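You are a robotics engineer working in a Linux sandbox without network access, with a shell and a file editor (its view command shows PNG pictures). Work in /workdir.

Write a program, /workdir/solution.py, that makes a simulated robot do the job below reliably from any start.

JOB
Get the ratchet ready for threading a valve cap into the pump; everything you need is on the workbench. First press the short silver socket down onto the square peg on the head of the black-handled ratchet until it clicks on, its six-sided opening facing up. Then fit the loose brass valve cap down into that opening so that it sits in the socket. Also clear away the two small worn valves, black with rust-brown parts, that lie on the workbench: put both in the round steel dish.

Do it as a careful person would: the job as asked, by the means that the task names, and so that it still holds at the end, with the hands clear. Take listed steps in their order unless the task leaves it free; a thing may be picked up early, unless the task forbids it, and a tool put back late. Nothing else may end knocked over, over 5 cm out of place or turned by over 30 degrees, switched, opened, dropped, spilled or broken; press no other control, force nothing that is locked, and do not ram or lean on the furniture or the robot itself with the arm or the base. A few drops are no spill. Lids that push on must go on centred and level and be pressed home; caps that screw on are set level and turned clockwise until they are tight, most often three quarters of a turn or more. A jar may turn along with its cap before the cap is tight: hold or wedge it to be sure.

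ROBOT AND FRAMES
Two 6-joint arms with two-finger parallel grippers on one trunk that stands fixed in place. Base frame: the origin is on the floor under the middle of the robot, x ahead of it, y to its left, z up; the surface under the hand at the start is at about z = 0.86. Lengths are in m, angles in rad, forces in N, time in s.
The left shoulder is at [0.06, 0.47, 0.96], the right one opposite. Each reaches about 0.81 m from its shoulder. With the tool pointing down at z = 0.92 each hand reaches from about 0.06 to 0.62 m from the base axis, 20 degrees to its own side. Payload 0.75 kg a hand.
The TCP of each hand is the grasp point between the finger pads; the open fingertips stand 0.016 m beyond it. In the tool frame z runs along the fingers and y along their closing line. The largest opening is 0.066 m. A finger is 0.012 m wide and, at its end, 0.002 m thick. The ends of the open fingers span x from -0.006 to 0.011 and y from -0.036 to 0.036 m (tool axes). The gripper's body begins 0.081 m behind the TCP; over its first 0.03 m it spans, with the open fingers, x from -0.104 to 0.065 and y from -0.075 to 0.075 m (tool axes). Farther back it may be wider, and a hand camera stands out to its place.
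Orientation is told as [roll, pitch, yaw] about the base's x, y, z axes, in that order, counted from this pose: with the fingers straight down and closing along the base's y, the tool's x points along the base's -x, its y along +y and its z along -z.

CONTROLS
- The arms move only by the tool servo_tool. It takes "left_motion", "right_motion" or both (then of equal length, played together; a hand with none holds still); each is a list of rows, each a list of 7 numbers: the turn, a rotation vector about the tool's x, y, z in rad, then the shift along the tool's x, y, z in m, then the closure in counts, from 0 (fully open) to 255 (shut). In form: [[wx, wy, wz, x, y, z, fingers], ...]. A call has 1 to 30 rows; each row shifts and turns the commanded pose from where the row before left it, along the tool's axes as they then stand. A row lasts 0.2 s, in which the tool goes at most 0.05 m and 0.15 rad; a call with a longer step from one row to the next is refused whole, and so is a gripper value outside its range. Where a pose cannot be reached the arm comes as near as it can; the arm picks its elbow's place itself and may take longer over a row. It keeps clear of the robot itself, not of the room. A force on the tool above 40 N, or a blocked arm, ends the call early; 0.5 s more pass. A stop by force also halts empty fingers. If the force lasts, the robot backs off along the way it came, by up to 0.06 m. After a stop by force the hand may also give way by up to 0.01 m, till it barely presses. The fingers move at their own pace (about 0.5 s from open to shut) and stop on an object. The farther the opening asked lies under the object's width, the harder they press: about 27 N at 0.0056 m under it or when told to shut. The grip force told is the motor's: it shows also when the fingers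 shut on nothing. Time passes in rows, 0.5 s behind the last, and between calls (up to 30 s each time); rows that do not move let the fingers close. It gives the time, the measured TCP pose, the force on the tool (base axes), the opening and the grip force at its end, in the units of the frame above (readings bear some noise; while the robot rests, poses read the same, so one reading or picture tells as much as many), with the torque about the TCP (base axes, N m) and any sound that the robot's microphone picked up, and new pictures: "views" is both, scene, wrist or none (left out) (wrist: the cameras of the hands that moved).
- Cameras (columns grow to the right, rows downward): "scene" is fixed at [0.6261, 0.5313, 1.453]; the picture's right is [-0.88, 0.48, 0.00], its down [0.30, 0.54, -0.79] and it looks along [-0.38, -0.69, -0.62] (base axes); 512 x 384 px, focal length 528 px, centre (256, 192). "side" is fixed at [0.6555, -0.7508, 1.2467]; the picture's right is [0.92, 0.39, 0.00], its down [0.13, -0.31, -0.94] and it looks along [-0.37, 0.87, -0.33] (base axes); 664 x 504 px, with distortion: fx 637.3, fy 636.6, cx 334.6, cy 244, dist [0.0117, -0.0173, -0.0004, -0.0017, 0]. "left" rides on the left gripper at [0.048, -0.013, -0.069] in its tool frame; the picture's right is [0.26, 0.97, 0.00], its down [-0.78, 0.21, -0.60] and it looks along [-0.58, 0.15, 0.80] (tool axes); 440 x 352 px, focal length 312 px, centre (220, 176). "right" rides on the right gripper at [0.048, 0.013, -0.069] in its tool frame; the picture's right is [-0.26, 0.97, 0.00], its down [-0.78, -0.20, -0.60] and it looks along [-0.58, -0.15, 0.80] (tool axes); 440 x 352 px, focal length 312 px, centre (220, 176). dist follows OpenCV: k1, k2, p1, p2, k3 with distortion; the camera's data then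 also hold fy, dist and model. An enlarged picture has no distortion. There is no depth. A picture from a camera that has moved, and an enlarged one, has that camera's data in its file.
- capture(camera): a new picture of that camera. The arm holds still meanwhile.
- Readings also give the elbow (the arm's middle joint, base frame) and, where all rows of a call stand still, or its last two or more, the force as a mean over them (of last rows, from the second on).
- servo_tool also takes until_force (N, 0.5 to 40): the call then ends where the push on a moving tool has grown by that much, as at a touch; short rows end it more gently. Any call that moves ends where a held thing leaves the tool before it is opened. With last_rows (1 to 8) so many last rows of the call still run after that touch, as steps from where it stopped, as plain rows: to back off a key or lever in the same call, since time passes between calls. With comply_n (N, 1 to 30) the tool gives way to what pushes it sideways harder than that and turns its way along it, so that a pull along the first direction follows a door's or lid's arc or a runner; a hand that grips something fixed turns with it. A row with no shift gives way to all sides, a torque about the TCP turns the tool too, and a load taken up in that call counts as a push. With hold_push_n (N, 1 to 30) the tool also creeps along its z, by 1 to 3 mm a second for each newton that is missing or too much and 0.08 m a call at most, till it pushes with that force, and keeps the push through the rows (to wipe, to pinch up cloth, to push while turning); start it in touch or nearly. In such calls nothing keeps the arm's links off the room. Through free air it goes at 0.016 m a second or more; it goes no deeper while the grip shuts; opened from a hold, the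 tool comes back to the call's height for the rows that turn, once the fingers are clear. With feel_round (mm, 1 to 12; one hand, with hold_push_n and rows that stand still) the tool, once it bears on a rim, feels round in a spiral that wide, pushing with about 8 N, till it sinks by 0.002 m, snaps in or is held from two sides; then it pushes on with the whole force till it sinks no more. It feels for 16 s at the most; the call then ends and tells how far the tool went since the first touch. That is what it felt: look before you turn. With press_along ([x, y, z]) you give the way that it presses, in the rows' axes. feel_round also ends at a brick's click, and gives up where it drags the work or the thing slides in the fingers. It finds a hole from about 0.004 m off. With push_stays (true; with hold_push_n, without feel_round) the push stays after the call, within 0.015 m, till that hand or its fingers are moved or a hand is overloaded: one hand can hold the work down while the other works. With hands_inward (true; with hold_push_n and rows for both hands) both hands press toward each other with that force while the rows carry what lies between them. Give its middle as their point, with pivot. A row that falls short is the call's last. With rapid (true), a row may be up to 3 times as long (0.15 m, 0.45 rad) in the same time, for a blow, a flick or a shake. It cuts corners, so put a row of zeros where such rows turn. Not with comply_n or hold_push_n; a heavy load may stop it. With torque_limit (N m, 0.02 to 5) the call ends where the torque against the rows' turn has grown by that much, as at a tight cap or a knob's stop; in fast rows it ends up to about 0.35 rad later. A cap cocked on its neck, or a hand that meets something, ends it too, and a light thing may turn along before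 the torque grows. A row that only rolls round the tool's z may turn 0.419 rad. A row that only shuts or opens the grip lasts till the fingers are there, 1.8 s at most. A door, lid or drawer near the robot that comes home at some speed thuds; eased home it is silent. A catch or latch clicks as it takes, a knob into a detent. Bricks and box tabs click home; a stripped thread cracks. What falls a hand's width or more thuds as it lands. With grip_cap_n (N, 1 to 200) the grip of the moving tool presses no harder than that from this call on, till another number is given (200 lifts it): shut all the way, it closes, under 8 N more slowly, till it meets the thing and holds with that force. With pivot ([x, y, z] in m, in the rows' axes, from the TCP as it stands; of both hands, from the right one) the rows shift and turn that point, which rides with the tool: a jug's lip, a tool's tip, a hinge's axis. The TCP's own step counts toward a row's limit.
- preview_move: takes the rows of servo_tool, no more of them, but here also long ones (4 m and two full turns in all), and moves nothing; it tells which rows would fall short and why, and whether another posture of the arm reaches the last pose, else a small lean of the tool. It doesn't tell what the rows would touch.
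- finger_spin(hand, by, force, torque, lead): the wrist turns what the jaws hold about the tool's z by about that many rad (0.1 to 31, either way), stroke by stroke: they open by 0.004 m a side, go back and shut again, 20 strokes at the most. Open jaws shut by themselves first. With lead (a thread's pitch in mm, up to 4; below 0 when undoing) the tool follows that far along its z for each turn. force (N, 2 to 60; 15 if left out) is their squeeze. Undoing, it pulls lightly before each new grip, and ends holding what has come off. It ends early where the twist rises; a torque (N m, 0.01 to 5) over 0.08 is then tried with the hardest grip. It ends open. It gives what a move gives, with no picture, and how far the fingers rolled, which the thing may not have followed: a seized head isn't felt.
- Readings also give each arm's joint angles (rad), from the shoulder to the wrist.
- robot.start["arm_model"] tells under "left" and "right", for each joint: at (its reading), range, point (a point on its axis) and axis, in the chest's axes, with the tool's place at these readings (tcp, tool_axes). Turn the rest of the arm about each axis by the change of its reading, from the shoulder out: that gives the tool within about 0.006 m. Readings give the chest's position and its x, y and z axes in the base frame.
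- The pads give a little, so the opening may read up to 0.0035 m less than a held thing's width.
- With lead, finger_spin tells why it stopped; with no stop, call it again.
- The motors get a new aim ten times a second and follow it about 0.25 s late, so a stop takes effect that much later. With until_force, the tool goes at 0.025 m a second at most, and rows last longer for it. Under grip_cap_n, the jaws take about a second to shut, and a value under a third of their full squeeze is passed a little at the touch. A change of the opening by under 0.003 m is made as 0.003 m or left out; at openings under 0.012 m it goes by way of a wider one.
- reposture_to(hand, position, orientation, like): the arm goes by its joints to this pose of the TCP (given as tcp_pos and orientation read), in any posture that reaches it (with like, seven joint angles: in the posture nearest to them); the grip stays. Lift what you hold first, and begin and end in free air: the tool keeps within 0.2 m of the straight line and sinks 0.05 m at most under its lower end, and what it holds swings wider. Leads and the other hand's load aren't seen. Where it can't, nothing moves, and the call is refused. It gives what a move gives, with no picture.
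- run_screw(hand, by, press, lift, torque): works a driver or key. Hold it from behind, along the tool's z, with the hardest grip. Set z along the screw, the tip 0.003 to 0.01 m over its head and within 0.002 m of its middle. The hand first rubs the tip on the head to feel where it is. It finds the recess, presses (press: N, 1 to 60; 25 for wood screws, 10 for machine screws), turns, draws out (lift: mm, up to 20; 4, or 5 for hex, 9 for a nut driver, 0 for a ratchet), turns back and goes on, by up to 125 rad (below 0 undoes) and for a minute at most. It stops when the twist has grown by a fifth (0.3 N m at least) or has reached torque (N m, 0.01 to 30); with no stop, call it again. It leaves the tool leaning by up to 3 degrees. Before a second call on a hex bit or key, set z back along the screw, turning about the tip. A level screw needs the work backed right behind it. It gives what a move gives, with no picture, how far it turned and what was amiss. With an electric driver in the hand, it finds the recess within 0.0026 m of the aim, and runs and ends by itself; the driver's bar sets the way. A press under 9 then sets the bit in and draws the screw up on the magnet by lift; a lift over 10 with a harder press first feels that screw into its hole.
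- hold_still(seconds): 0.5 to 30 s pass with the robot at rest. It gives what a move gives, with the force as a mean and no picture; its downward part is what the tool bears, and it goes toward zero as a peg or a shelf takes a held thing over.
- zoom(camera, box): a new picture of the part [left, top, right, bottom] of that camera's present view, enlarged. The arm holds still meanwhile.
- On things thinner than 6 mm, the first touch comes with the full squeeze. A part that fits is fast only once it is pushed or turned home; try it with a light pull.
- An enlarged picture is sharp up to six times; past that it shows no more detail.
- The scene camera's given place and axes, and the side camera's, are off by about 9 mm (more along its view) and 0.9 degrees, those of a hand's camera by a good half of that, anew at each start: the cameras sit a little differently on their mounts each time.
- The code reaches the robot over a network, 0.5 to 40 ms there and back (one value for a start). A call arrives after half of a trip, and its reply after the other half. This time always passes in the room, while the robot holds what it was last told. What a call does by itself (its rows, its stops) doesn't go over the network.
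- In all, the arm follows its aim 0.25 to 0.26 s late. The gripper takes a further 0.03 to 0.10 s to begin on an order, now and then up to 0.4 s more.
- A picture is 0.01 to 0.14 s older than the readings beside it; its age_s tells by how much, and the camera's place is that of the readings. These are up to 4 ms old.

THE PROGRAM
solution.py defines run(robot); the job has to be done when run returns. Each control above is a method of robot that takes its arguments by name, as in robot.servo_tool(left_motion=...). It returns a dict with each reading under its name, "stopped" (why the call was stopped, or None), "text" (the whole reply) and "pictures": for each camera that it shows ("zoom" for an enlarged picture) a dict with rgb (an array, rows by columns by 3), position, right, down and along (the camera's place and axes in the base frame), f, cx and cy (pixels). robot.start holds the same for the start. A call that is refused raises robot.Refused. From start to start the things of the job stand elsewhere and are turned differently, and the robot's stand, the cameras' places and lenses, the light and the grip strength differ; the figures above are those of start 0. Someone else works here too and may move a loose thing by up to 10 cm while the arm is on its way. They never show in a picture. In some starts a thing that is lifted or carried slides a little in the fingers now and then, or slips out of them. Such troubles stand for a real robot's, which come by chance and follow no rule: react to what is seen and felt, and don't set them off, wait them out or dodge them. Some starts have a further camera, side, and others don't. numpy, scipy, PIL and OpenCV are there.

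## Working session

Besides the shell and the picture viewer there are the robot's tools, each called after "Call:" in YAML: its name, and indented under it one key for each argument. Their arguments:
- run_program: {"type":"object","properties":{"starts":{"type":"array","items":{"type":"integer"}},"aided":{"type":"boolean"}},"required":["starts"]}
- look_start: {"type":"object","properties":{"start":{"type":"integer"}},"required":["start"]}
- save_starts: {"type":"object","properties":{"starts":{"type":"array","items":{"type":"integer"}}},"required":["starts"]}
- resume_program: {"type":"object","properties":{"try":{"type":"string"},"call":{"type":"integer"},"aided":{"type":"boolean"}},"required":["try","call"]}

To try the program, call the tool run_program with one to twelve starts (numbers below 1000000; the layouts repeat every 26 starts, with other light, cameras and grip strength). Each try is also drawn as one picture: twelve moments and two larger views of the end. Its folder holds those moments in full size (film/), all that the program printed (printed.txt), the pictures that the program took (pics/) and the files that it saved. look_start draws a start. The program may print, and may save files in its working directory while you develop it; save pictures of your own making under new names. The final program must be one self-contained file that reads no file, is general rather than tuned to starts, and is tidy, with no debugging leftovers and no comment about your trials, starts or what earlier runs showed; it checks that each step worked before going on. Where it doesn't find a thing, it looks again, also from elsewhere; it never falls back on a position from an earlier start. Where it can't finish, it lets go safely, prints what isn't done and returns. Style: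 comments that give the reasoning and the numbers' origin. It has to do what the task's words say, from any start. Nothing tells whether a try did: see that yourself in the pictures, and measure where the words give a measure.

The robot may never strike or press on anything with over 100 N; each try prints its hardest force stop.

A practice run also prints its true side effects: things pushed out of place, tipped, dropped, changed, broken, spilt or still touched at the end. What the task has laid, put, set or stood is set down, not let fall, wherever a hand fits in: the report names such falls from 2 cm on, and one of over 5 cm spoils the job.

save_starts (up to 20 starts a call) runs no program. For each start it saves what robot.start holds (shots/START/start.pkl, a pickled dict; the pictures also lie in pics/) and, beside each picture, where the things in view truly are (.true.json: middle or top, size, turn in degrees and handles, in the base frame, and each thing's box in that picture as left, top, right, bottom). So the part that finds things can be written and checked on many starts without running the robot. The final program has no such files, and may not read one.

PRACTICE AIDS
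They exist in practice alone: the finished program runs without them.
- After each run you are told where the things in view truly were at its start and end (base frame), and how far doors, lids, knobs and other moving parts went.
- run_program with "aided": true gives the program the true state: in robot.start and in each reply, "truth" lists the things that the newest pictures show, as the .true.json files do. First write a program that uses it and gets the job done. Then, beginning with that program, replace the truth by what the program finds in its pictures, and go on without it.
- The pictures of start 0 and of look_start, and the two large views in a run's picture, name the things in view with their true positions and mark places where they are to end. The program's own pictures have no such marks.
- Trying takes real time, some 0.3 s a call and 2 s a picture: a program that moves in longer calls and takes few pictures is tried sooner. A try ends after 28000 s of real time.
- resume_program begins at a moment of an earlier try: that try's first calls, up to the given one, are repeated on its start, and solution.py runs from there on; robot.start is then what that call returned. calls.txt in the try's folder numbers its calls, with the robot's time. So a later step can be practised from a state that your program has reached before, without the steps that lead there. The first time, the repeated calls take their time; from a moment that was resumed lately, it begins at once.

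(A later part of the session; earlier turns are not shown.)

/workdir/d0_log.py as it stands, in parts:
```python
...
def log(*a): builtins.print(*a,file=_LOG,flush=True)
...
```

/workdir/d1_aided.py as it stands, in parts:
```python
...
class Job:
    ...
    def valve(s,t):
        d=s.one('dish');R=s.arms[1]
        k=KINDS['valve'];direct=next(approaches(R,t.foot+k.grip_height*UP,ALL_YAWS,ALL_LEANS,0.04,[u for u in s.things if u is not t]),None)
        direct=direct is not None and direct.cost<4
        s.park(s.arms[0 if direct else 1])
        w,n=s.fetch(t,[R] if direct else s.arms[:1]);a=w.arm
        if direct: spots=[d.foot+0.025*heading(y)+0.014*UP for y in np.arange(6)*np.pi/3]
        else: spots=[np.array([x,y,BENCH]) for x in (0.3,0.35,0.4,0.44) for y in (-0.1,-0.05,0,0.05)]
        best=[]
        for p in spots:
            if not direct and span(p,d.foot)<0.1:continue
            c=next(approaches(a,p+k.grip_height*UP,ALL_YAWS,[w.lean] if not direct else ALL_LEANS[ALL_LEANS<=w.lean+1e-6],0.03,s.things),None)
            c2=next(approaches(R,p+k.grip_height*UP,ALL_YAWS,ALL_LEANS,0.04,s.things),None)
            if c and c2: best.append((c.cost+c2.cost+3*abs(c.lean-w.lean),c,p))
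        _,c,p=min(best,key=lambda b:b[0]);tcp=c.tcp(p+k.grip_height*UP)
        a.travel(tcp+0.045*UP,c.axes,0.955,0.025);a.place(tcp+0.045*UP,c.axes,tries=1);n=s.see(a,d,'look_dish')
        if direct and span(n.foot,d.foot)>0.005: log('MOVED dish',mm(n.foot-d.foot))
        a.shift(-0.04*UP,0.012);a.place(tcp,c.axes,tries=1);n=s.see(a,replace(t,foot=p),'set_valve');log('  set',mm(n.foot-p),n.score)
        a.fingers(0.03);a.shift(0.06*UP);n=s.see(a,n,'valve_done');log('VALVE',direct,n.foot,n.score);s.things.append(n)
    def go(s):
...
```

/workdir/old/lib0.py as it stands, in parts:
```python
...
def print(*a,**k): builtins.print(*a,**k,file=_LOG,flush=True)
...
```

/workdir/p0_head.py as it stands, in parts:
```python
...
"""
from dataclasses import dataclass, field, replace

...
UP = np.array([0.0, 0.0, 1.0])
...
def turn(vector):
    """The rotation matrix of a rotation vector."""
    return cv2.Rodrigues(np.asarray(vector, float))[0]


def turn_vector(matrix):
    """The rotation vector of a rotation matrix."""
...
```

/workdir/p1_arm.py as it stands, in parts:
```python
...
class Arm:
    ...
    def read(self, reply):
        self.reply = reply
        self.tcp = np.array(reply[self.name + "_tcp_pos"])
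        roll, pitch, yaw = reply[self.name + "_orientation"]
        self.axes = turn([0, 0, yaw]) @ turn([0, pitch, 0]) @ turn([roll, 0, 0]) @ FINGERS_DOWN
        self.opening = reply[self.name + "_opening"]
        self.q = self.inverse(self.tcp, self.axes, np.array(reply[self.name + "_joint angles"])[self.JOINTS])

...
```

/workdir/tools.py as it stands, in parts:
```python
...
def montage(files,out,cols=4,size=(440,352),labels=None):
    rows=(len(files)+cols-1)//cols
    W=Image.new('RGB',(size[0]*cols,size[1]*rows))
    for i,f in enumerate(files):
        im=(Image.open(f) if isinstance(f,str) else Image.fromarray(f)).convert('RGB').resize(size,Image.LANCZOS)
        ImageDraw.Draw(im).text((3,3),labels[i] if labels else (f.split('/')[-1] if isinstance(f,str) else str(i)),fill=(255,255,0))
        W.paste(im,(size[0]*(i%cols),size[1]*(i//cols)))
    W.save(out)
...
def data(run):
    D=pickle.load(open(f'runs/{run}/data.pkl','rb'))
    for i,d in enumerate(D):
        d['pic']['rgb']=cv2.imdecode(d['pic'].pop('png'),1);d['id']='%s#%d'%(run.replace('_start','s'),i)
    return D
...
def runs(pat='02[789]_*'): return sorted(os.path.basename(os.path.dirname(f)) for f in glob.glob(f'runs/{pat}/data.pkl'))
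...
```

View /workdir/m.png

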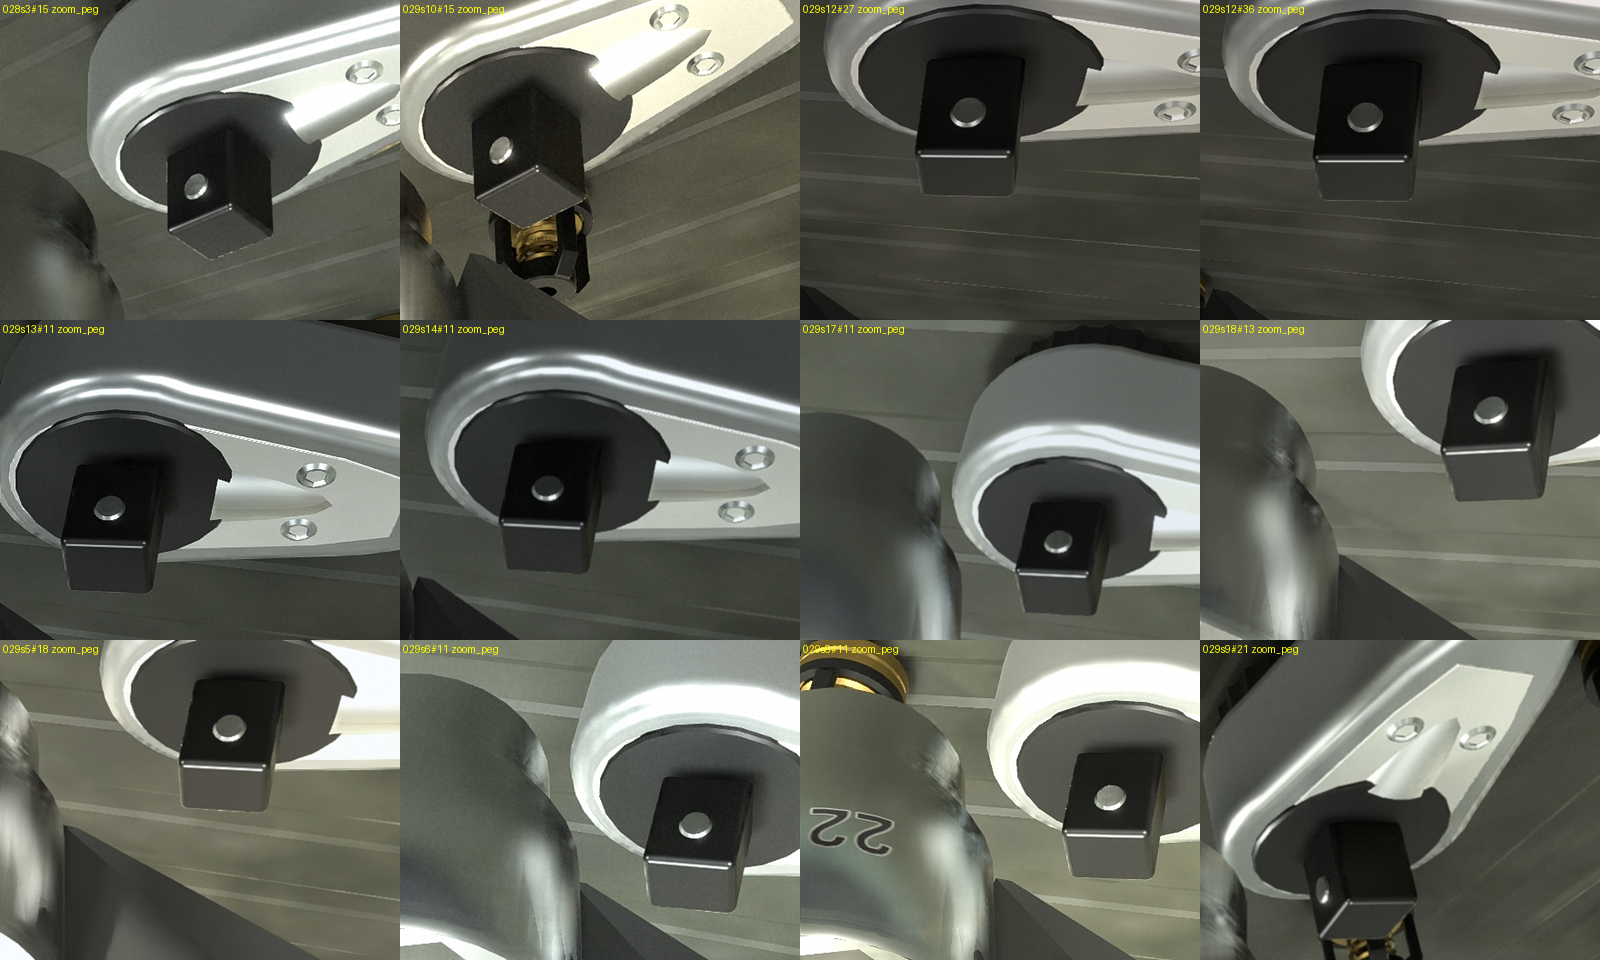

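View /workdir/m2.png

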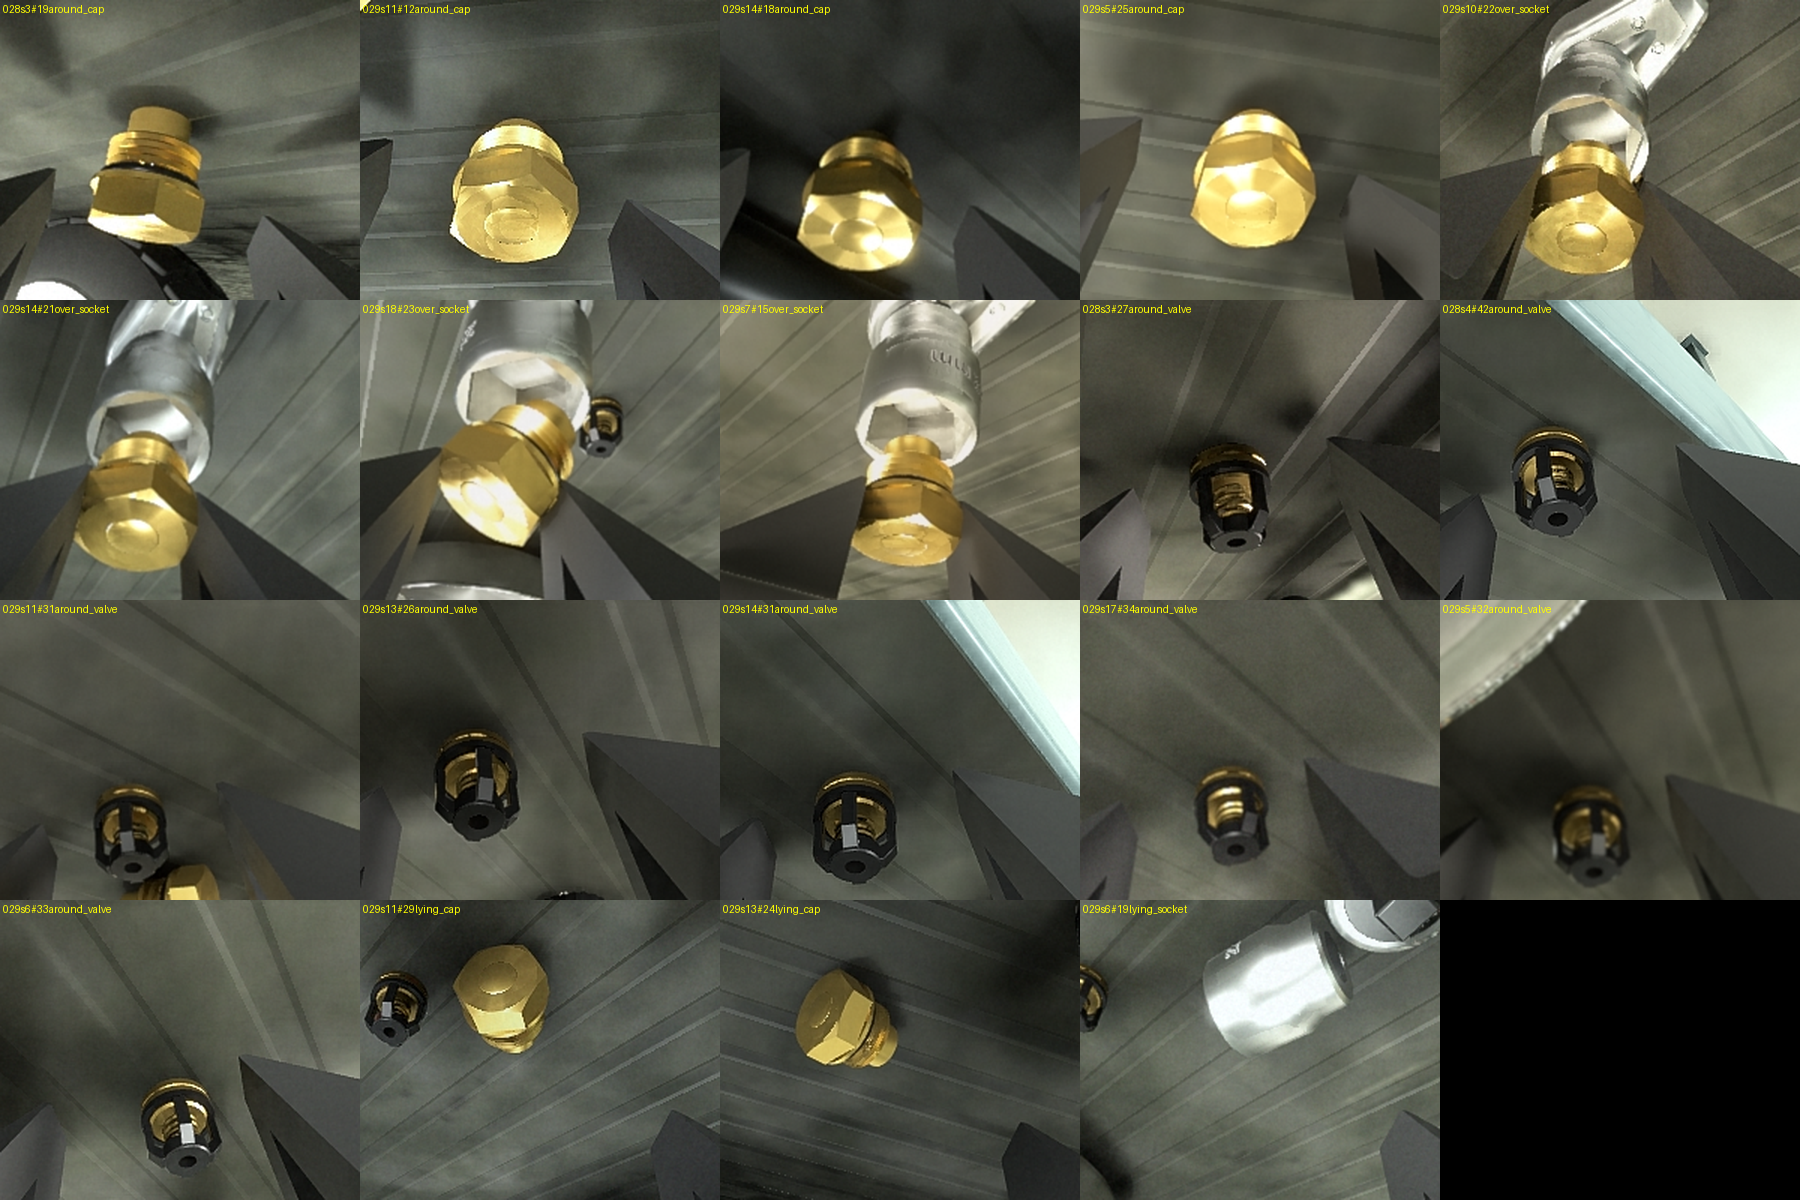

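```bash
cd /workdir; cat > t_f0.py <<'E'
from tools import *
exec(open('p0_head.py').read())
from scipy.optimize import least_squares
from scipy.ndimage import map_coordinates
def mount(d):
    p=d['pic'];return d['axes'].T@(p['position']-d['tcp']),np.array([p['right'],p['down'],p['along']])@d['axes']
def segs(P,w):
    sx,sy,ux,uy,t,a=P;out=[]
    for s in (-1,1):
        lo=np.array([-a,s*w/2,0.016]);hi=np.array([a,s*w/2,0.016]);h2=hi+[0,s*t,0]
        out+=[(lo+(hi-lo)*.15,lo+(hi-lo)*.85,6),(lo+0.002*np.array([sx,s*sy,-1]),lo+0.04*np.array([sx,s*sy,-1]),14),(h2+0.002*np.array([ux,s*uy,-1]),h2+0.025*np.array([ux,s*uy,-1]),12)]
    return out
def pix(c,M,X): d=(X-c)@M.T;return 312*d[...,:2]/d[...,2:]+[219.5,175.5]
D=data('027_start2');c,M=mount(D[0]);print(c,M)
pts={(-1,'hi'):(125,70),(-1,'lo'):(123,100),(1,'hi'):(340,124),(1,'lo'):(325,148)}
f=lambda x:np.concatenate([pix(c+x,M,np.array([0.006 if k[1]=='hi' else -0.006,k[0]*0.033,0.016]))-v for k,v in pts.items()])
r=least_squares(f,np.zeros(3));print(r.x,r.fun);c2=c+r.x
def f(P):
    S=segs(np.r_[P,0,0.006],0.066);out=[]
    for i,q in ((1,(0,330)),(2,(0,70)),(4,(378,352)),(5,(440,175))):
        a,b=pix(c2,M,S[i][0]),pix(c2,M,S[i][1]);t=(b-a)/np.linalg.norm(b-a);q=np.array(q)-a;out.append(t[0]*q[1]-t[1]*q[0])
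    return out
r=least_squares(f,[-0.1,0,0.3,0.3]);print(r.x,r.fun)
E
python t_f0.py
```

```text
[ 0.0480771  -0.01326449 -0.06891296] [[ 2.56138444e-01  9.66609079e-01 -8.09851476e-04]
 [-7.76415820e-01  2.05299891e-01 -5.95765146e-01]
 [-5.75820317e-01  1.53209217e-01  8.03086221e-01]]
[-0.00897568 -0.00160558 -0.00359558] [ 1.37874928 -4.32473804  0.03176489  4.56006273  0.23998664 -3.56111649
 -1.93955401  3.93174251]
[-0.2883637   0.08580707  0.03728475  0.91367506] [ 2.84217094e-14  6.87272461e-12 -1.13686838e-13 -2.29505304e-12]
```

```bash
cd /workdir; cat > p3_fit.py <<'E'
# ---------------------------------------------------------------- fitting outlines to pictures

class View:
    """A picture with its camera's place; blocked marks the pixels that show something in the way."""

    def __init__(self, picture, eye_shift=0.0):
        self.eye = np.asarray(picture["position"]) + eye_shift
        self.axes = np.array([picture["right"], picture["down"], picture["along"]])
        self.focal = picture["f"]
        self.centre = np.array([picture["cx"], picture["cy"]]) - 0.5    # as an index into the array
        self.rgb = cv2.GaussianBlur(picture["rgb"].astype(np.float32), (0, 0), 0.8)
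        self.blocked = np.zeros(self.rgb.shape[:2], np.uint8)

    def depth(self, points):
        return (points - self.eye) @ self.axes[2]

    def pixels(self, points):
        seen = (points - self.eye) @ self.axes.T
        return self.centre + self.focal * seen[..., :2] / np.maximum(seen[..., 2:], 1e-3)

    def shows(self, pixels, margin=2):
        height, width = self.blocked.shape
        column, row = np.moveaxis(np.round(pixels).astype(int), -1, 0)
        inside = (column >= margin) & (column < width - margin) & (row >= margin) & (row < height - margin)
        return inside & (self.blocked[row.clip(0, height - 1), column.clip(0, width - 1)] == 0)

    def block(self, points):
        """Mark what lies behind the convex body with these corners."""
        hull = cv2.convexHull(np.round(self.pixels(points)).clip(-9999, 9999).astype(np.int32))
        cv2.fillConvexPoly(self.blocked, hull, 1)

    @cached_property
    def edge_map(self):
        """For each pixel cos and sin of twice its edge's direction, fading out where the edge is faint.

        Contrast is taken as a ratio, so that exposure does not matter, and its sign is dropped, since shiny metal
        may be lighter or darker than what is behind it.
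        """
        level = np.log(self.rgb + 10)
        across, down = cv2.Sobel(level, -1, 1, 0, scale=1 / 8), cv2.Sobel(level, -1, 0, 1, scale=1 / 8)
        xx, yy, xy = (across ** 2).mean(2), (down ** 2).mean(2), (across * down).mean(2)
        doubled = np.dstack([xx - yy, 2 * xy]) / (xx + yy + FAINT_EDGE ** 2)[..., None]
        return cv2.GaussianBlur(doubled * (self.blocked == 0)[..., None], (0, 0), 1.5)

    def edges_near(self, pixels, normals, reach):
        """For each pixel the offset along its normal to the likeliest edge, and that edge's strength from 0 to 1."""
        steps = np.arange(-reach - 1.5, reach + 1.6, 0.5)
        line = pixels[:, None] + steps[:, None] * normals[:, None]
        along = (normals[:, ::-1] * [1, -1])[:, None]
        profile = sum(sample(self.rgb, line + side * along) for side in (-1, 0, 1)) / 3
        slope = np.sqrt(((profile[:, 2:] - profile[:, :-2]) ** 2).mean(2))
        before, here, after = slope[:, :-2], slope[:, 1:-1], slope[:, 2:]
        contrast = here / (profile[:, 2:-2].mean(2) + 10)
        strength = contrast / (contrast + FAINT_EDGE) * ((here >= before) & (here > after))
        offset = steps[2:-2] + 0.25 * (after - before) / np.maximum(2 * here - before - after, 1e-6)
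        best = np.arange(len(pixels)), np.argmax(strength * np.exp(-(steps[2:-2] / reach) ** 2), axis=1)
        return offset[best].clip(-reach - 1, reach + 1), strength[best]


FAINT_EDGE = 0.04       # relative change in brightness per pixel; the mat's stripes and the grain stay under it


def sample(image, pixels):
    pixels = pixels.astype(np.float32)
    return cv2.remap(image, pixels[..., 0], pixels[..., 1], cv2.INTER_LINEAR, borderMode=cv2.BORDER_REPLICATE)


class Shape:
    """The edges of a thing in its own frame: z along its axis, x toward a corner, the origin at its foot."""

    SPACING = 0.0015

    def __init__(self):
        self.rows = []      # point, tangent, the normals of the two faces that meet there, 1 if they meet smoothly
        self.cores = []     # radius, lower and upper z of the cylinders that hide edges behind them

    def line(self, start, end, face, other_face, smooth=False, spacing=SPACING):
        start, end = np.asarray(start, float), np.asarray(end, float)
        length = np.linalg.norm(end - start)
        count = max(1, round(length / spacing))
        for part in (np.arange(count) + 0.5) / count:
            self.rows.append(np.r_[start + part * (end - start), (end - start) / length, face, other_face, smooth])
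        return self

    @staticmethod
    def corners(radius, z, sides):
        """The corners of a polygon, or of a circle if sides is 0; a square has its faces toward x and y."""
        count = sides or 40
        angles = (np.arange(count + 1) + (0.5 if sides == 4 else 0)) * 2 * np.pi / count
        return np.c_[radius * np.cos(angles), radius * np.sin(angles), np.full(count + 1, z)]

    def marking(self, radius, z, sides=0, face=UP, spacing=SPACING):
        """A rim or opening in an end face, seen whenever that face is."""
        ring = self.corners(radius, z, sides)
        for start, end in zip(ring, ring[1:]):
            self.line(start, end, face, face, spacing=spacing)
        return self

    def body(self, radius, low, high, sides=0, top_radius=None, rims="both"):
        """A prism, cylinder or cone; rims names the end edges that are sharp enough to be seen."""
        lower, upper = self.corners(radius, low, sides), self.corners(top_radius or radius, high, sides)
        faces = np.cross(lower[1:] - lower[:-1], upper[:-1] - lower[:-1])
        faces /= np.linalg.norm(faces, axis=1)[:, None]
        for k, face in enumerate(faces):
            self.line(lower[k], upper[k], face, faces[k - 1], smooth=not sides)
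            if rims in ("both", "upper"):
                self.line(upper[k], upper[k + 1], face, UP)
            if rims in ("both", "lower"):
                self.line(lower[k], lower[k + 1], face, -UP)
        inner = min(radius, top_radius or radius) * np.cos(np.pi / (sides or 40))
        self.cores.append((0.96 * inner, low + 0.0002, high - 0.0002))
        return self

    @cached_property
    def table(self):
        return np.array(self.rows)

    def outline(self, view, axes, foot):
        """The edge points that face the camera at this pose, their pixels and their normals in the picture."""
        eye = axes.T @ (view.eye - foot)
        sight = eye - self.table[:, :3]
        first, second = (sight * self.table[:, 6:9]).sum(1) > 0, (sight * self.table[:, 9:12]).sum(1) > 0
        rows = self.table[np.where(self.table[:, 12] > 0, first != second, first | second)]
        sight = eye - rows[:, :3]
        clear = np.ones(len(rows), bool)
        for radius, low, high in self.cores:
            # The stretch of the line of sight between the core's two heights, and its nearest point to the axis.
            ends = np.sort((np.array([low, high]) - rows[:, 2:3]) / (sight[:, 2:] + 1e-12), axis=1).clip(0, 1)
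            nearest_part = -(rows[:, :2] * sight[:, :2]).sum(1) / ((sight[:, :2] ** 2).sum(1) + 1e-12)
            passing = rows[:, :2] + nearest_part.clip(*ends.T)[:, None] * sight[:, :2]
            clear &= (ends[:, 0] == ends[:, 1]) | (np.hypot(*passing.T) > radius)
        points = rows[clear, :3] @ axes.T + foot
        pixels = view.pixels(points)
        along = view.pixels(points + 1e-4 * rows[clear, 3:6] @ axes.T) - pixels
        return points, pixels, along[:, ::-1] * [1, -1] / (np.linalg.norm(along, axis=1)[:, None] + 1e-12)


@dataclass
class Fit:
    axes: np.ndarray
    foot: np.ndarray
    score: float = 0.0      # the share of the outline that lies on edges in the picture


def refine(view, shape, fit, expected, slack, reaches=(5, 4, 3, 2, 2, 1.5)):
    """Draw a pose onto the nearest edges, by reweighted least squares.

    The pose is tied to the expected one: slack gives how far it may be off, along and then about the base's axes.
    """
    axes, foot = fit.axes, fit.foot
    for step, reach in enumerate((*reaches, 2)):
        points, pixels, normals = shape.outline(view, axes, foot)
        shown = view.shows(pixels)
        if shown.sum() < 0.3 * len(shown) or not shown.any():
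            return Fit(axes, foot)
        points, pixels, normals = points[shown], pixels[shown], normals[shown]
        offset, strength = view.edges_near(pixels, normals, reach)
        if step == len(reaches):
            # A little of the outline may be hidden at no cost; beyond that, what is not seen counts against it.
            return Fit(axes, foot, float((strength * np.exp(-offset ** 2 / 2)).sum() / max(len(offset), 0.8 * len(shown))))
        across = np.c_[normals, -((pixels - view.centre) * normals).sum(1) / view.focal] @ view.axes
        across *= (view.focal / view.depth(points))[:, None]
        jacobian = np.c_[across, np.cross(points - foot, across)]
        # Neighbouring points err together, so all of them count as much as 40 points good to a pixel.
        weight = strength ** 2 / (1 + (2 * offset / reach) ** 2) ** 2 * 40 / len(offset)
        drift = np.r_[foot - expected.foot, turn_vector(axes @ expected.axes.T)]
        tie = 1 / np.square(slack)
        change = np.linalg.solve(jacobian.T @ (weight[:, None] * jacobian) + np.diag(tie),
                                 jacobian.T @ (weight * offset) - tie * drift)
        foot, axes = foot + change[:3], turn(change[3:]) @ axes


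def search(view, shape, guesses, radius, slack, plane=UP):
    """The best fit of a shape within the radius of any of the guessed poses.

    Each guess's outline is slid across the picture, as if the thing moved in the plane with the given normal; the
    best few places are then refined.
    """
    tops = []
    for guess in guesses:
        points, pixels, normals = shape.outline(view, guess.axes, guess.foot)
        middle = points.mean(0)
        if view.depth(middle) < 0.04:
            continue
        reach = 2 * int(radius * view.focal / view.depth(middle) / 2 + 1)
        slides = np.stack(np.meshgrid(*[np.arange(-reach, reach + 1, 2)] * 2), -1).reshape(-1, 2)
        doubled = np.c_[normals[:, 0] ** 2 - normals[:, 1] ** 2, 2 * normals[:, 0] * normals[:, 1]]
        places = (pixels[:, None] + slides).astype(np.float32)
        found = cv2.remap(view.edge_map, places[..., 0], places[..., 1], cv2.INTER_NEAREST)
        agreement = np.einsum("psk,pk->s", found, doubled.astype(np.float32)) / len(points)
        ray = np.r_[(view.pixels(middle) + slides[agreement.argmax()] - view.centre) / view.focal, 1] @ view.axes
        moved = view.eye + ray * ((middle - view.eye) @ plane) / (ray @ plane) - middle
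        if np.linalg.norm(moved) < 3 * radius:
            tops.append(Fit(guess.axes, guess.foot + moved, agreement.max()))
    tops.sort(key=lambda top: -top.score)
    fits = [refine(view, shape, top, top, slack) for top in tops[:6]]
    return max(fits, key=lambda fit: fit.score, default=Fit(guesses[0].axes, guesses[0].foot))


E
sed -i 's/^from dataclasses import dataclass, field, replace/from dataclasses import dataclass, field, replace\nfrom functools import cached_property/; /from scipy.optimize import minimize/d' p0_head.py
cat > vt.py <<'E'
from tools import *
exec(''.join(open(f).read() for f in ('p0_head.py','p1_arm.py','p2_plan.py','p3_fit.py')))
np.set_printoptions(legacy='1.25',suppress=True,linewidth=200,precision=2)
def draw(view,items,box=None,scale=2,gain=1.0):
    im=np.clip(view.rgb*gain,0,255).astype(np.uint8)
    if box is None: box=(0,0,im.shape[1],im.shape[0])
    M=np.float32([[scale,0,-scale*box[0]],[0,scale,-scale*box[1]]])
    im=cv2.warpAffine(im,M,(int(scale*(box[2]-box[0])),int(scale*(box[3]-box[1]))),flags=cv2.INTER_CUBIC)
    for k,(shape,fit) in enumerate(items):
        _,px,_=shape.outline(view,fit.axes,fit.foot)
        for p in px: cv2.circle(im,tuple(np.round((p-box[:2])*scale*8).astype(int).clip(-99999,99999).tolist()),8,[(255,0,0),(0,255,255),(0,255,0)][k%3],-1,cv2.LINE_AA,3)
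    return im
def around(view,shape,fit,m=1.25):
    _,px,_=shape.outline(view,fit.axes,fit.foot);c=(px.min(0)+px.max(0))/2;h=np.ptp(px,axis=0).max()/2*m
    return np.r_[c-h,c+h]
def crop(view,items,size=300,m=1.25,gain=1.0):
    b=around(view,*items[0],m);return draw(view,items,b,size/(b[2]-b[0]),gain)
E
cat > t_f1.py <<'E'
exec(open('vt.py').read())
from scipy.optimize import least_squares
def segs(P,w):
    sx,sy,ux,uy,t,a,dz=P;out=[]
    for s in (-1,1):
        lo=np.array([-a,s*w/2,0.016]);hi=np.array([a,s*w/2,0.016+dz]);h2=hi+[0,s*t,0]
        out+=[(lo+(hi-lo)*.1,lo+(hi-lo)*.9,0.0008),(lo+0.001*np.array([sx,s*sy,-1]),lo+0.035*np.array([sx,s*sy,-1]),0.002),(h2+0.001*np.array([ux,s*uy,-1]),h2+0.018*np.array([ux,s*uy,-1]),0.0015)]
    return out
def shape(P,w):
    S=Shape()
    for a,b,sp in segs(P,w): S.line(a,b,-UP,-UP,spacing=sp)
    return S
def toolview(ds):
    d=ds[0];p=dict(d['pic']);A=d['axes']
    p['position']=A.T@(p['position']-d['tcp'])
    for k in ('right','down','along'):p[k]=A.T@p[k]
    p['rgb']=np.exp(np.mean([np.log(e['pic']['rgb']+10.) for e in ds],0))-10
    return View(p)
sets=[]
for r in runs():
    D=data(r)
    for arm in ('left','right'):
        ds=[d for d in D if d['arm']==arm and d['tag']=='survey']
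        vs=[(toolview(ds[:2]),np.mean([d['opening'] for d in ds[:2]]))]
        for d in D:
            if d['arm']==arm and d['tag'] in('hover_valve','hover_cap','valve_done'): vs.append((toolview([d]),d['opening']))
        sets.append((r+arm,vs))
P=np.array([-0.288,0.086,0.037,0.91,0,0.0048,0]);I=np.eye(3);SL=[.02,.02,.02,.008,.008,.008]
fits=[]
for n,vs in sets:
    v,w=vs[0];fits.append(search(v,shape(P,w),[Fit(I,v.axes[2]*k) for k in np.arange(-.018,.02,.003)],0.016,SL,v.axes[2]))
for it in range(4):
    obs=[]
    for i,((n,vs),f) in enumerate(zip(sets,fits)):
        for v,w in vs[:4]:
            S=segs(P,w)
            for j,(a,b,sp) in enumerate(S):
                X=(a+np.linspace(0,1,10)[:,None]*(b-a))@f.axes.T+f.foot;px=v.pixels(X);t=px[-1]-px[0];t/=np.linalg.norm(t);nn=np.tile([t[1],-t[0]],(10,1))
                o,st=v.edges_near(px,nn,5 if it<2 else 3);ok=(st>0.4)&v.shows(px)
                if ok.sum()>3: obs.append((i,v,w,j,(px+o[:,None]*nn)[ok]))
    def res(x):
        out=[];Rs=[turn(x[10+6*i:13+6*i]) for i in range(len(sets))];C={}
        for i,v,w,j,q in obs:
            if w not in C:C[w]=segs(x[:7],w)
            a,b,_=C[w][j];a,b=v.pixels(np.array([a,b])@Rs[i].T+x[7+6*i:10+6*i]);t=(b-a)/np.linalg.norm(b-a);out.append((q-a)@[t[1],-t[0]])
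        out.append(x[7:].reshape(-1,6)[:,3:].ravel()/0.004);out.append([x[6]/0.00001])
        return np.concatenate(out)
    x0=np.r_[P,np.concatenate([np.r_[f.foot,turn_vector(f.axes)] for f in fits])]
    from scipy.sparse import lil_matrix
    sp=lil_matrix((len(res(x0)),len(x0)),dtype=int);k=0
    for i,v,w,j,q in obs: sp[k:k+len(q),:7]=1;sp[k:k+len(q),7+6*i:13+6*i]=1;k+=len(q)
    for i in range(len(sets)):
        for c in range(3): sp[k+3*i+c,10+6*i+c]=1
    sp[-1,6]=1
    r=least_squares(res,x0,loss='cauchy',f_scale=0.7,x_scale='jac',jac_sparsity=sp,max_nfev=25);P=r.x[:7];X=r.x[7:].reshape(-1,6)
    fits=[Fit(turn(x[3:]),x[:3]) for x in X];print(np.round(P,4).tolist(),np.median(abs(r.fun)))
print('mean',X.mean(0)*1e3,'sd',X.std(0)*1e3)
ims=[];lab=[]
for (n,vs),x in zip(sets,X):
    v,w=vs[0];S=shape(P,w);f=search(v,S,[Fit(I,v.axes[2]*k) for k in np.arange(-.018,.02,.003)],0.016,SL,v.axes[2])
    print(n,x*1e3,(f.foot-x[:3])*1e3,round(f.score,2));ims.append(draw(v,[(S,f)],scale=1,gain=1.5));lab.append(n)
montage(ims[:8],'m.png',4,(440,352),lab)
E
time python t_f1.py
```

```text
[-0.3171, 0.0857, 0.0349, 0.9021, 0.0007, 0.0049, -0.0] 0.5176253951805045
[-0.3319, 0.0911, 0.0472, 0.8591, 0.0009, 0.0052, -0.0] 0.46304569331464646
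[-0.3414, 0.094, 0.0589, 0.8298, 0.0008, 0.0052, -0.0] 0.4066898367793542
[-0.3464, 0.0955, 0.0693, 0.7959, 0.0008, 0.0052, -0.0] 0.40465898040214016
mean [ 2.75  0.01  0.91 -0.5   1.1   4.12] sd [ 4.5   3.32  4.76  9.49  7.17 10.95]
027_start2left [ 9.56  1.83  3.75 16.68 -0.08 15.15] [-1.18 -0.75  0.09] 0.41
027_start2right [ 2.61  1.93 -4.15 -0.51  0.12 11.46] [ 0.07 -0.1  -0.12] 0.67
028_start3left [ 3.41  5.23 -9.63 -0.88 -0.63 15.87] [ 0.06 -0.03  0.32] 0.43
028_start3right [ 4.51  1.85  2.46 13.66  1.09  4.23] [ 0.59 -0.86 -1.11] 0.71
028_start4left [ 14.6   -2.34  -7.3   -4.87 -26.03   2.87] [-1.63 -0.64  2.63] 0.44
028_start4right [ 4.83 -0.39 -0.33  9.16 10.44 13.31] [ 0.08 -0.43 -0.27] 0.71
029_start10left [  3.24  -1.79   3.3   -2.61   0.3  -17.03] [0.09 1.22 0.41] 0.6
029_start10right [-5.03 -2.37  9.16 10.53  0.89  0.98] [ 0.14 -0.14 -0.28] 0.78
029_start11left [ 5.62 -0.98 -2.59 -0.34 -1.12 -0.76] [ 0.03  0.07 -0.14] 0.61
029_start11right [-5.44 -5.38  5.04  0.34 20.28 12.07] [ 0.45  0.   -0.  ] 0.74
029_start12left [ 0.97  1.91 -6.43  2.15  0.82  7.99] [-0.13 -0.26  0.23] 0.62
029_start12right [ 3.59  6.4   1.26 -0.42  0.91  5.46] [ 0.41 -0.1   0.15] 0.68
029_start13left [  0.41  -1.58  -0.56  -2.87  -0.5  -10.35] [ 0.21  0.21 -0.04] 0.6
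029_start13right [ 8.05 -2.42 -1.62  7.52 -1.14  3.4 ] [ 0.01 -0.27 -0.32] 0.68
029_start14left [  0.83  -2.9    2.34 -17.42  -0.33 -13.89] [ 0.67  1.03 -1.34] 0.56
029_start14right [ 0.7  -1.82 -1.88 13.56  1.1  13.32] [ 0.46 -1.07 -0.7 ] 0.78
029_start17left [-3.51  3.3   6.74  2.17  6.92 12.4 ] [ 0.08 -0.34  0.04] 0.57
029_start17right [ 0.56 -3.09  4.57  0.73 -2.25 18.09] [ 0.26 -0.26 -0.13] 0.68
029_start18left [ 4.52 -4.68  0.68 -9.5  -0.98 -9.96] [ 0.17  0.52 -0.8 ] 0.52
029_start18right [ 6.23  5.69 -0.92 -1.64 -0.26 18.65] [ 0.3  -0.25  0.28] 0.7
029_start5left [ 7.3   1.84  5.2  14.31 -0.42 16.13] [-3.16 -1.95  7.76] 0.38
029_start5right [ -1.58  -3.75   0.8  -13.36   1.01  14.94] [-0.02  0.01 -2.04] 0.5
029_start6left [  5.72  -0.7   -2.48 -11.37  -0.08 -11.8 ] [ 0.96  0.66 -0.2 ] 0.58
029_start6right [ 1.61 -0.34  1.59 -1.51  7.59  7.66] [-0.04 -0.01 -0.02] 0.75
029_start7left [ -1.27   8.21   6.94 -21.97  -0.29 -12.92] [ 0.46  0.4  -0.64] 0.53
029_start7right [-4.75  1.36  4.05  3.49 16.    4.9 ] [ 0.14 -0.2   0.11] 0.66
029_start8left [  4.33   1.49  -2.73 -18.15   0.69 -16.08] [ 0.09  0.59 -0.51] 0.59
029_start8right [ 8.82 -2.13 -4.58  1.84 -2.02 14.04] [ 0.31 -0.83 -0.52] 0.63
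029_start9left [ 2.28  0.03  2.93 -4.71  0.24  3.53] [0.   0.   0.09] 0.58
029_start9right [-0.35 -4.   11.56  0.99  0.6  -0.17] [-0.    0.01  0.06] 0.74
real	0m24.905s
user	0m25.109s
sys	0m0.444s
```

```bash
cd /workdir; cat >> vt.py <<'E'
def gn(res,x,sp,it=8,fs=0.7):
    from scipy.optimize._numdiff import approx_derivative,group_columns
    sp=sp.tocsr();g=group_columns(sp)
    for k in range(it):
        f=res(x);J=approx_derivative(res,x,method='2-point',abs_step=1e-6,sparsity=(sp,g),f0=f).toarray()
        w=np.where(np.arange(len(f))<res.n,1/(1+(f/fs)**2),1.0);x=x-np.linalg.solve(J.T@(w[:,None]*J)+1e-3*np.eye(len(x)),J.T@(w*f))
    return x,res(x)
E
python - <<'E'
s=open('t_f1.py').read()
s=s.replace("r=least_squares(res,x0,loss='cauchy',f_scale=0.7,x_scale='jac',jac_sparsity=sp,max_nfev=25);P=r.x[:7];X=r.x[7:].reshape(-1,6)","res.n=k;x,fun=gn(res,x0,sp);P=x[:7];X=x[7:].reshape(-1,6)").replace("np.median(abs(r.fun))","np.median(abs(fun))")
s=s.replace("    print(n,x*1e3","    if abs(f.foot-x[:3]).max()>0.001:print(n,x*1e3").replace(";ims.append(draw","\n    ims.append(draw")
s=s.replace("montage(ims[:8],'m.png',4,(440,352),lab)","k=[0,1,4,5,22,23];montage([ims[i] for i in k],'m.png',3,(600,480),[lab[i] for i in k])").replace("scale=1,gain","scale=2,gain")
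open('t_f1.py','w').write(s)
E
time python t_f1.py
```

```text
[-0.3392, 0.0918, 0.1125, 0.689, 0.0027, 0.0045, -0.0] 0.5654240069293412
[-0.3494, 0.0955, 0.2152, 0.4141, 0.0032, 0.0047, -0.0] 0.4203771499980759
[-0.35, 0.096, 0.209, 0.4207, 0.0025, 0.0048, -0.0] 0.3769433020111069
[-0.3492, 0.0958, 0.2075, 0.4214, 0.0024, 0.0049, -0.0] 0.36974918206051804
mean [ 2.51 -0.02  0.93 -1.17  0.01  2.18] sd [4.46 3.31 4.74 3.77 1.13 4.83]
027_start2left [ 9.25  1.44  4.01  2.52  0.66 -0.03] [-3.38 -1.66  7.69] 0.39
028_start3left [ 3.09  5.03 -9.21 -5.14 -0.66 10.44] [-4.92 -2.12 12.72] 0.59
028_start3right [ 4.24  1.76  2.42  5.93  1.78 -2.14] [ 0.52 -0.77 -1.06] 0.74
028_start4left [14.38 -2.3  -7.27 -2.18 -2.02  0.56] [-2.01 -0.82  2.81] 0.4
029_start10left [ 2.98 -1.66  3.19  3.16 -1.33 -8.23] [0.08 1.08 0.52] 0.65
029_start14left [ 0.72 -2.68  2.19 -3.01  0.47 -1.29] [ 0.41  0.82 -1.16] 0.58
real	0m15.049s
user	0m18.613s
sys	0m0.623s
```

View /workdir/m.png

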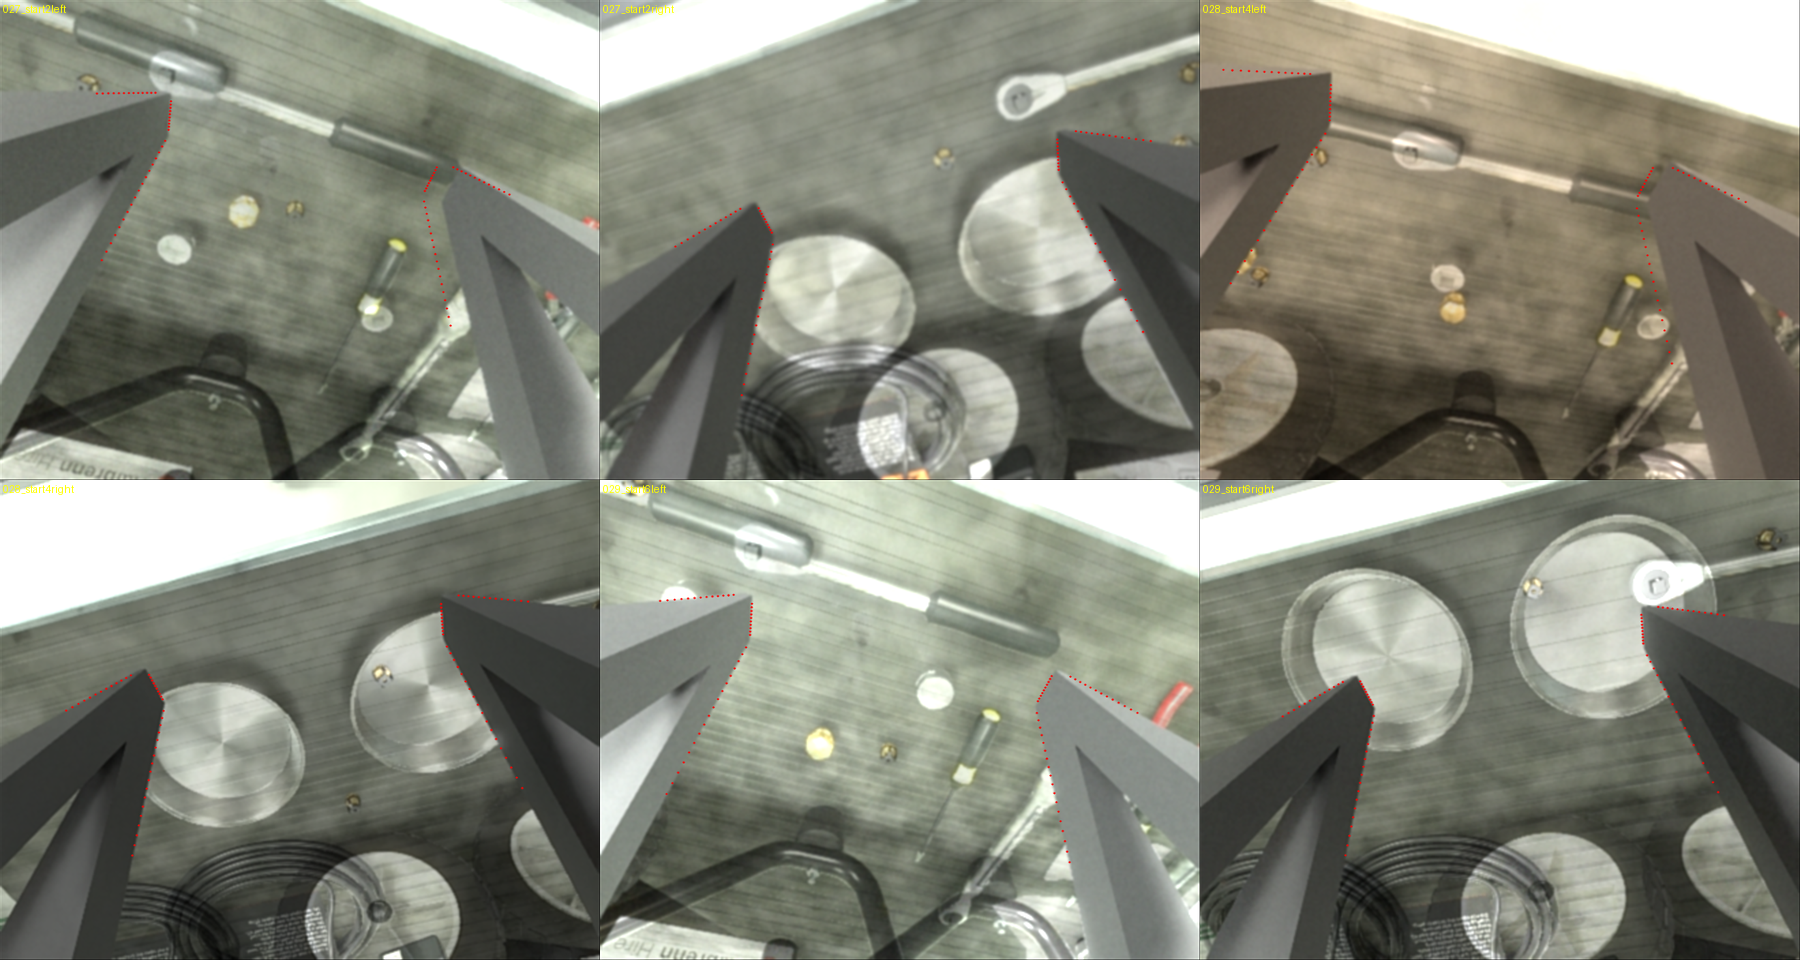

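```bash
cd /workdir; python - <<'E'
s=open('t_f1.py').read()
s=s.replace("sx,sy,ux,uy,t,a,dz=P;out=[]","sx,sy,ux,uy,t,a,dz,xh,bh,h1,h2_,cr=P;out=[]")
s=s.replace("0.0015)]\n","0.0015)]\n        ap=np.array([xh,s*(w/2+sy*bh),0.016-bh])\n        out+=[(ap+0.001*np.array([h,s*sy,-1]),ap+0.016*np.array([h,s*sy,-1]),0.0012) for h in (h1,h2_)]+[(hi+0.01*np.array([cr,s*sy,-1]),hi+0.028*np.array([cr,s*sy,-1]),0.002)]\n")
s=s.replace("P=np.array([-0.288,0.086,0.037,0.91,0,0.0048,0]);","P=np.array([-0.3492,0.0958,0.2075,0.4214,0.0024,0.0049,0,0,0.02,0.1,-0.3,0.1]);")
s=s.replace("fits=[]\n","""n,vs=[q for q in sets if q[0]=='029_start6left'][0];v,w=vs[0];sh=np.array([5.5,-0.7,-2.4])*1e-3
def f(x):
    S=segs(np.r_[P[:7],x],w);o=[]
    ap=S[9][0]-(S[9][1]-S[9][0])/15;o+=list(v.pixels(ap+sh)-[350,193.5])
    for j,q in ((9,(440,262)),(10,(392,352)),(11,(440,216))):
        a,b=v.pixels(np.array(S[j][:2])+sh);t=(b-a)/np.linalg.norm(b-a);o.append((q-a)@[t[1],-t[0]])
    return o
P[7:]=least_squares(f,P[7:],x_scale=[.01,.01,1,1,1]).x;print(P.tolist())
fits=[]
""")
s=s.replace("x[10+6*i:13+6*i]","x[15+6*i:18+6*i]").replace("segs(x[:7],w)","segs(x[:12],w)").replace("x[7+6*i:10+6*i]","x[12+6*i:15+6*i]").replace("x[7:].reshape","x[12:].reshape").replace("sp[k:k+len(q),:7]=1;sp[k:k+len(q),7+6*i:13+6*i]","sp[k:k+len(q),:12]=1;sp[k:k+len(q),12+6*i:18+6*i]").replace("10+6*i+c","15+6*i+c").replace("P=x[:7]","P=x[:12]")
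s=s.replace("ims=[];lab=[]","ims=[];lab=[];SC=[]").replace("\n    ims.append(draw","\n    SC.append(f.score);ims.append(draw")+"print(np.sort(SC))\npickle.dump({n:x for (n,_),x in zip(sets,X)},open('mounts.pkl','wb'))\n"
open('t_f1.py','w').write(s)
E
time python t_f1.py
```

```text
[-0.3492, 0.0958, 0.2075, 0.4214, 0.0024, 0.0049, 0.0, 0.0008210396707349582, 0.019603508796646192, 0.30335755211704263, -0.3556484626496671, 0.24175920332751616]
[-0.3462, 0.0937, 0.1944, 0.4514, 0.0017, 0.005, 0.0, -0.0002, 0.0207, 0.2388, -0.3796, 0.2031] 0.613811237186324
[-0.3497, 0.0962, 0.2001, 0.4372, 0.0017, 0.005, 0.0, -0.0009, 0.0188, 0.2014, -0.3793, 0.2002] 0.44684972381633303
[-0.3497, 0.0967, 0.1984, 0.4382, 0.0017, 0.005, 0.0, -0.0011, 0.018, 0.1968, -0.3559, 0.1985] 0.4099710010794442
[-0.35, 0.0967, 0.1986, 0.4374, 0.0017, 0.005, 0.0, -0.0011, 0.0178, 0.1946, -0.3512, 0.1988] 0.4126440066800474
mean [ 2.59 -0.02  1.11 -0.93 -0.17  2.43] sd [4.49 3.13 4.01 4.49 2.59 6.84]
028_start3right [4.26 1.79 2.47 6.8  4.33 3.41] [ 0.53 -0.8  -1.09] 0.73
029_start10left [  3.17  -1.76   3.13  -0.32  -1.9  -12.55] [-0.03  1.16  0.64] 0.68
029_start14left [ 1.4  -2.99  0.91 -4.75  0.84 -2.28] [-0.2   1.07  0.21] 0.63
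029_start14right [ 0.93 -1.82 -2.37  8.05 -4.33  8.31] [ 0.11 -1.03 -0.15] 0.79
029_start9right [ 1.51 -1.15  5.57 -3.08 -0.92  7.8 ] [-2.1  -2.81  5.92] 0.73
[0.59 0.6  0.6  0.61 0.62 0.63 0.63 0.63 0.64 0.65 0.66 0.66 0.67 0.67 0.67 0.68 0.69 0.69 0.69 0.7  0.72 0.73 0.73 0.73 0.74 0.74 0.75 0.75 0.76 0.79]
real	0m26.650s
user	0m30.682s
sys	0m0.683s
```

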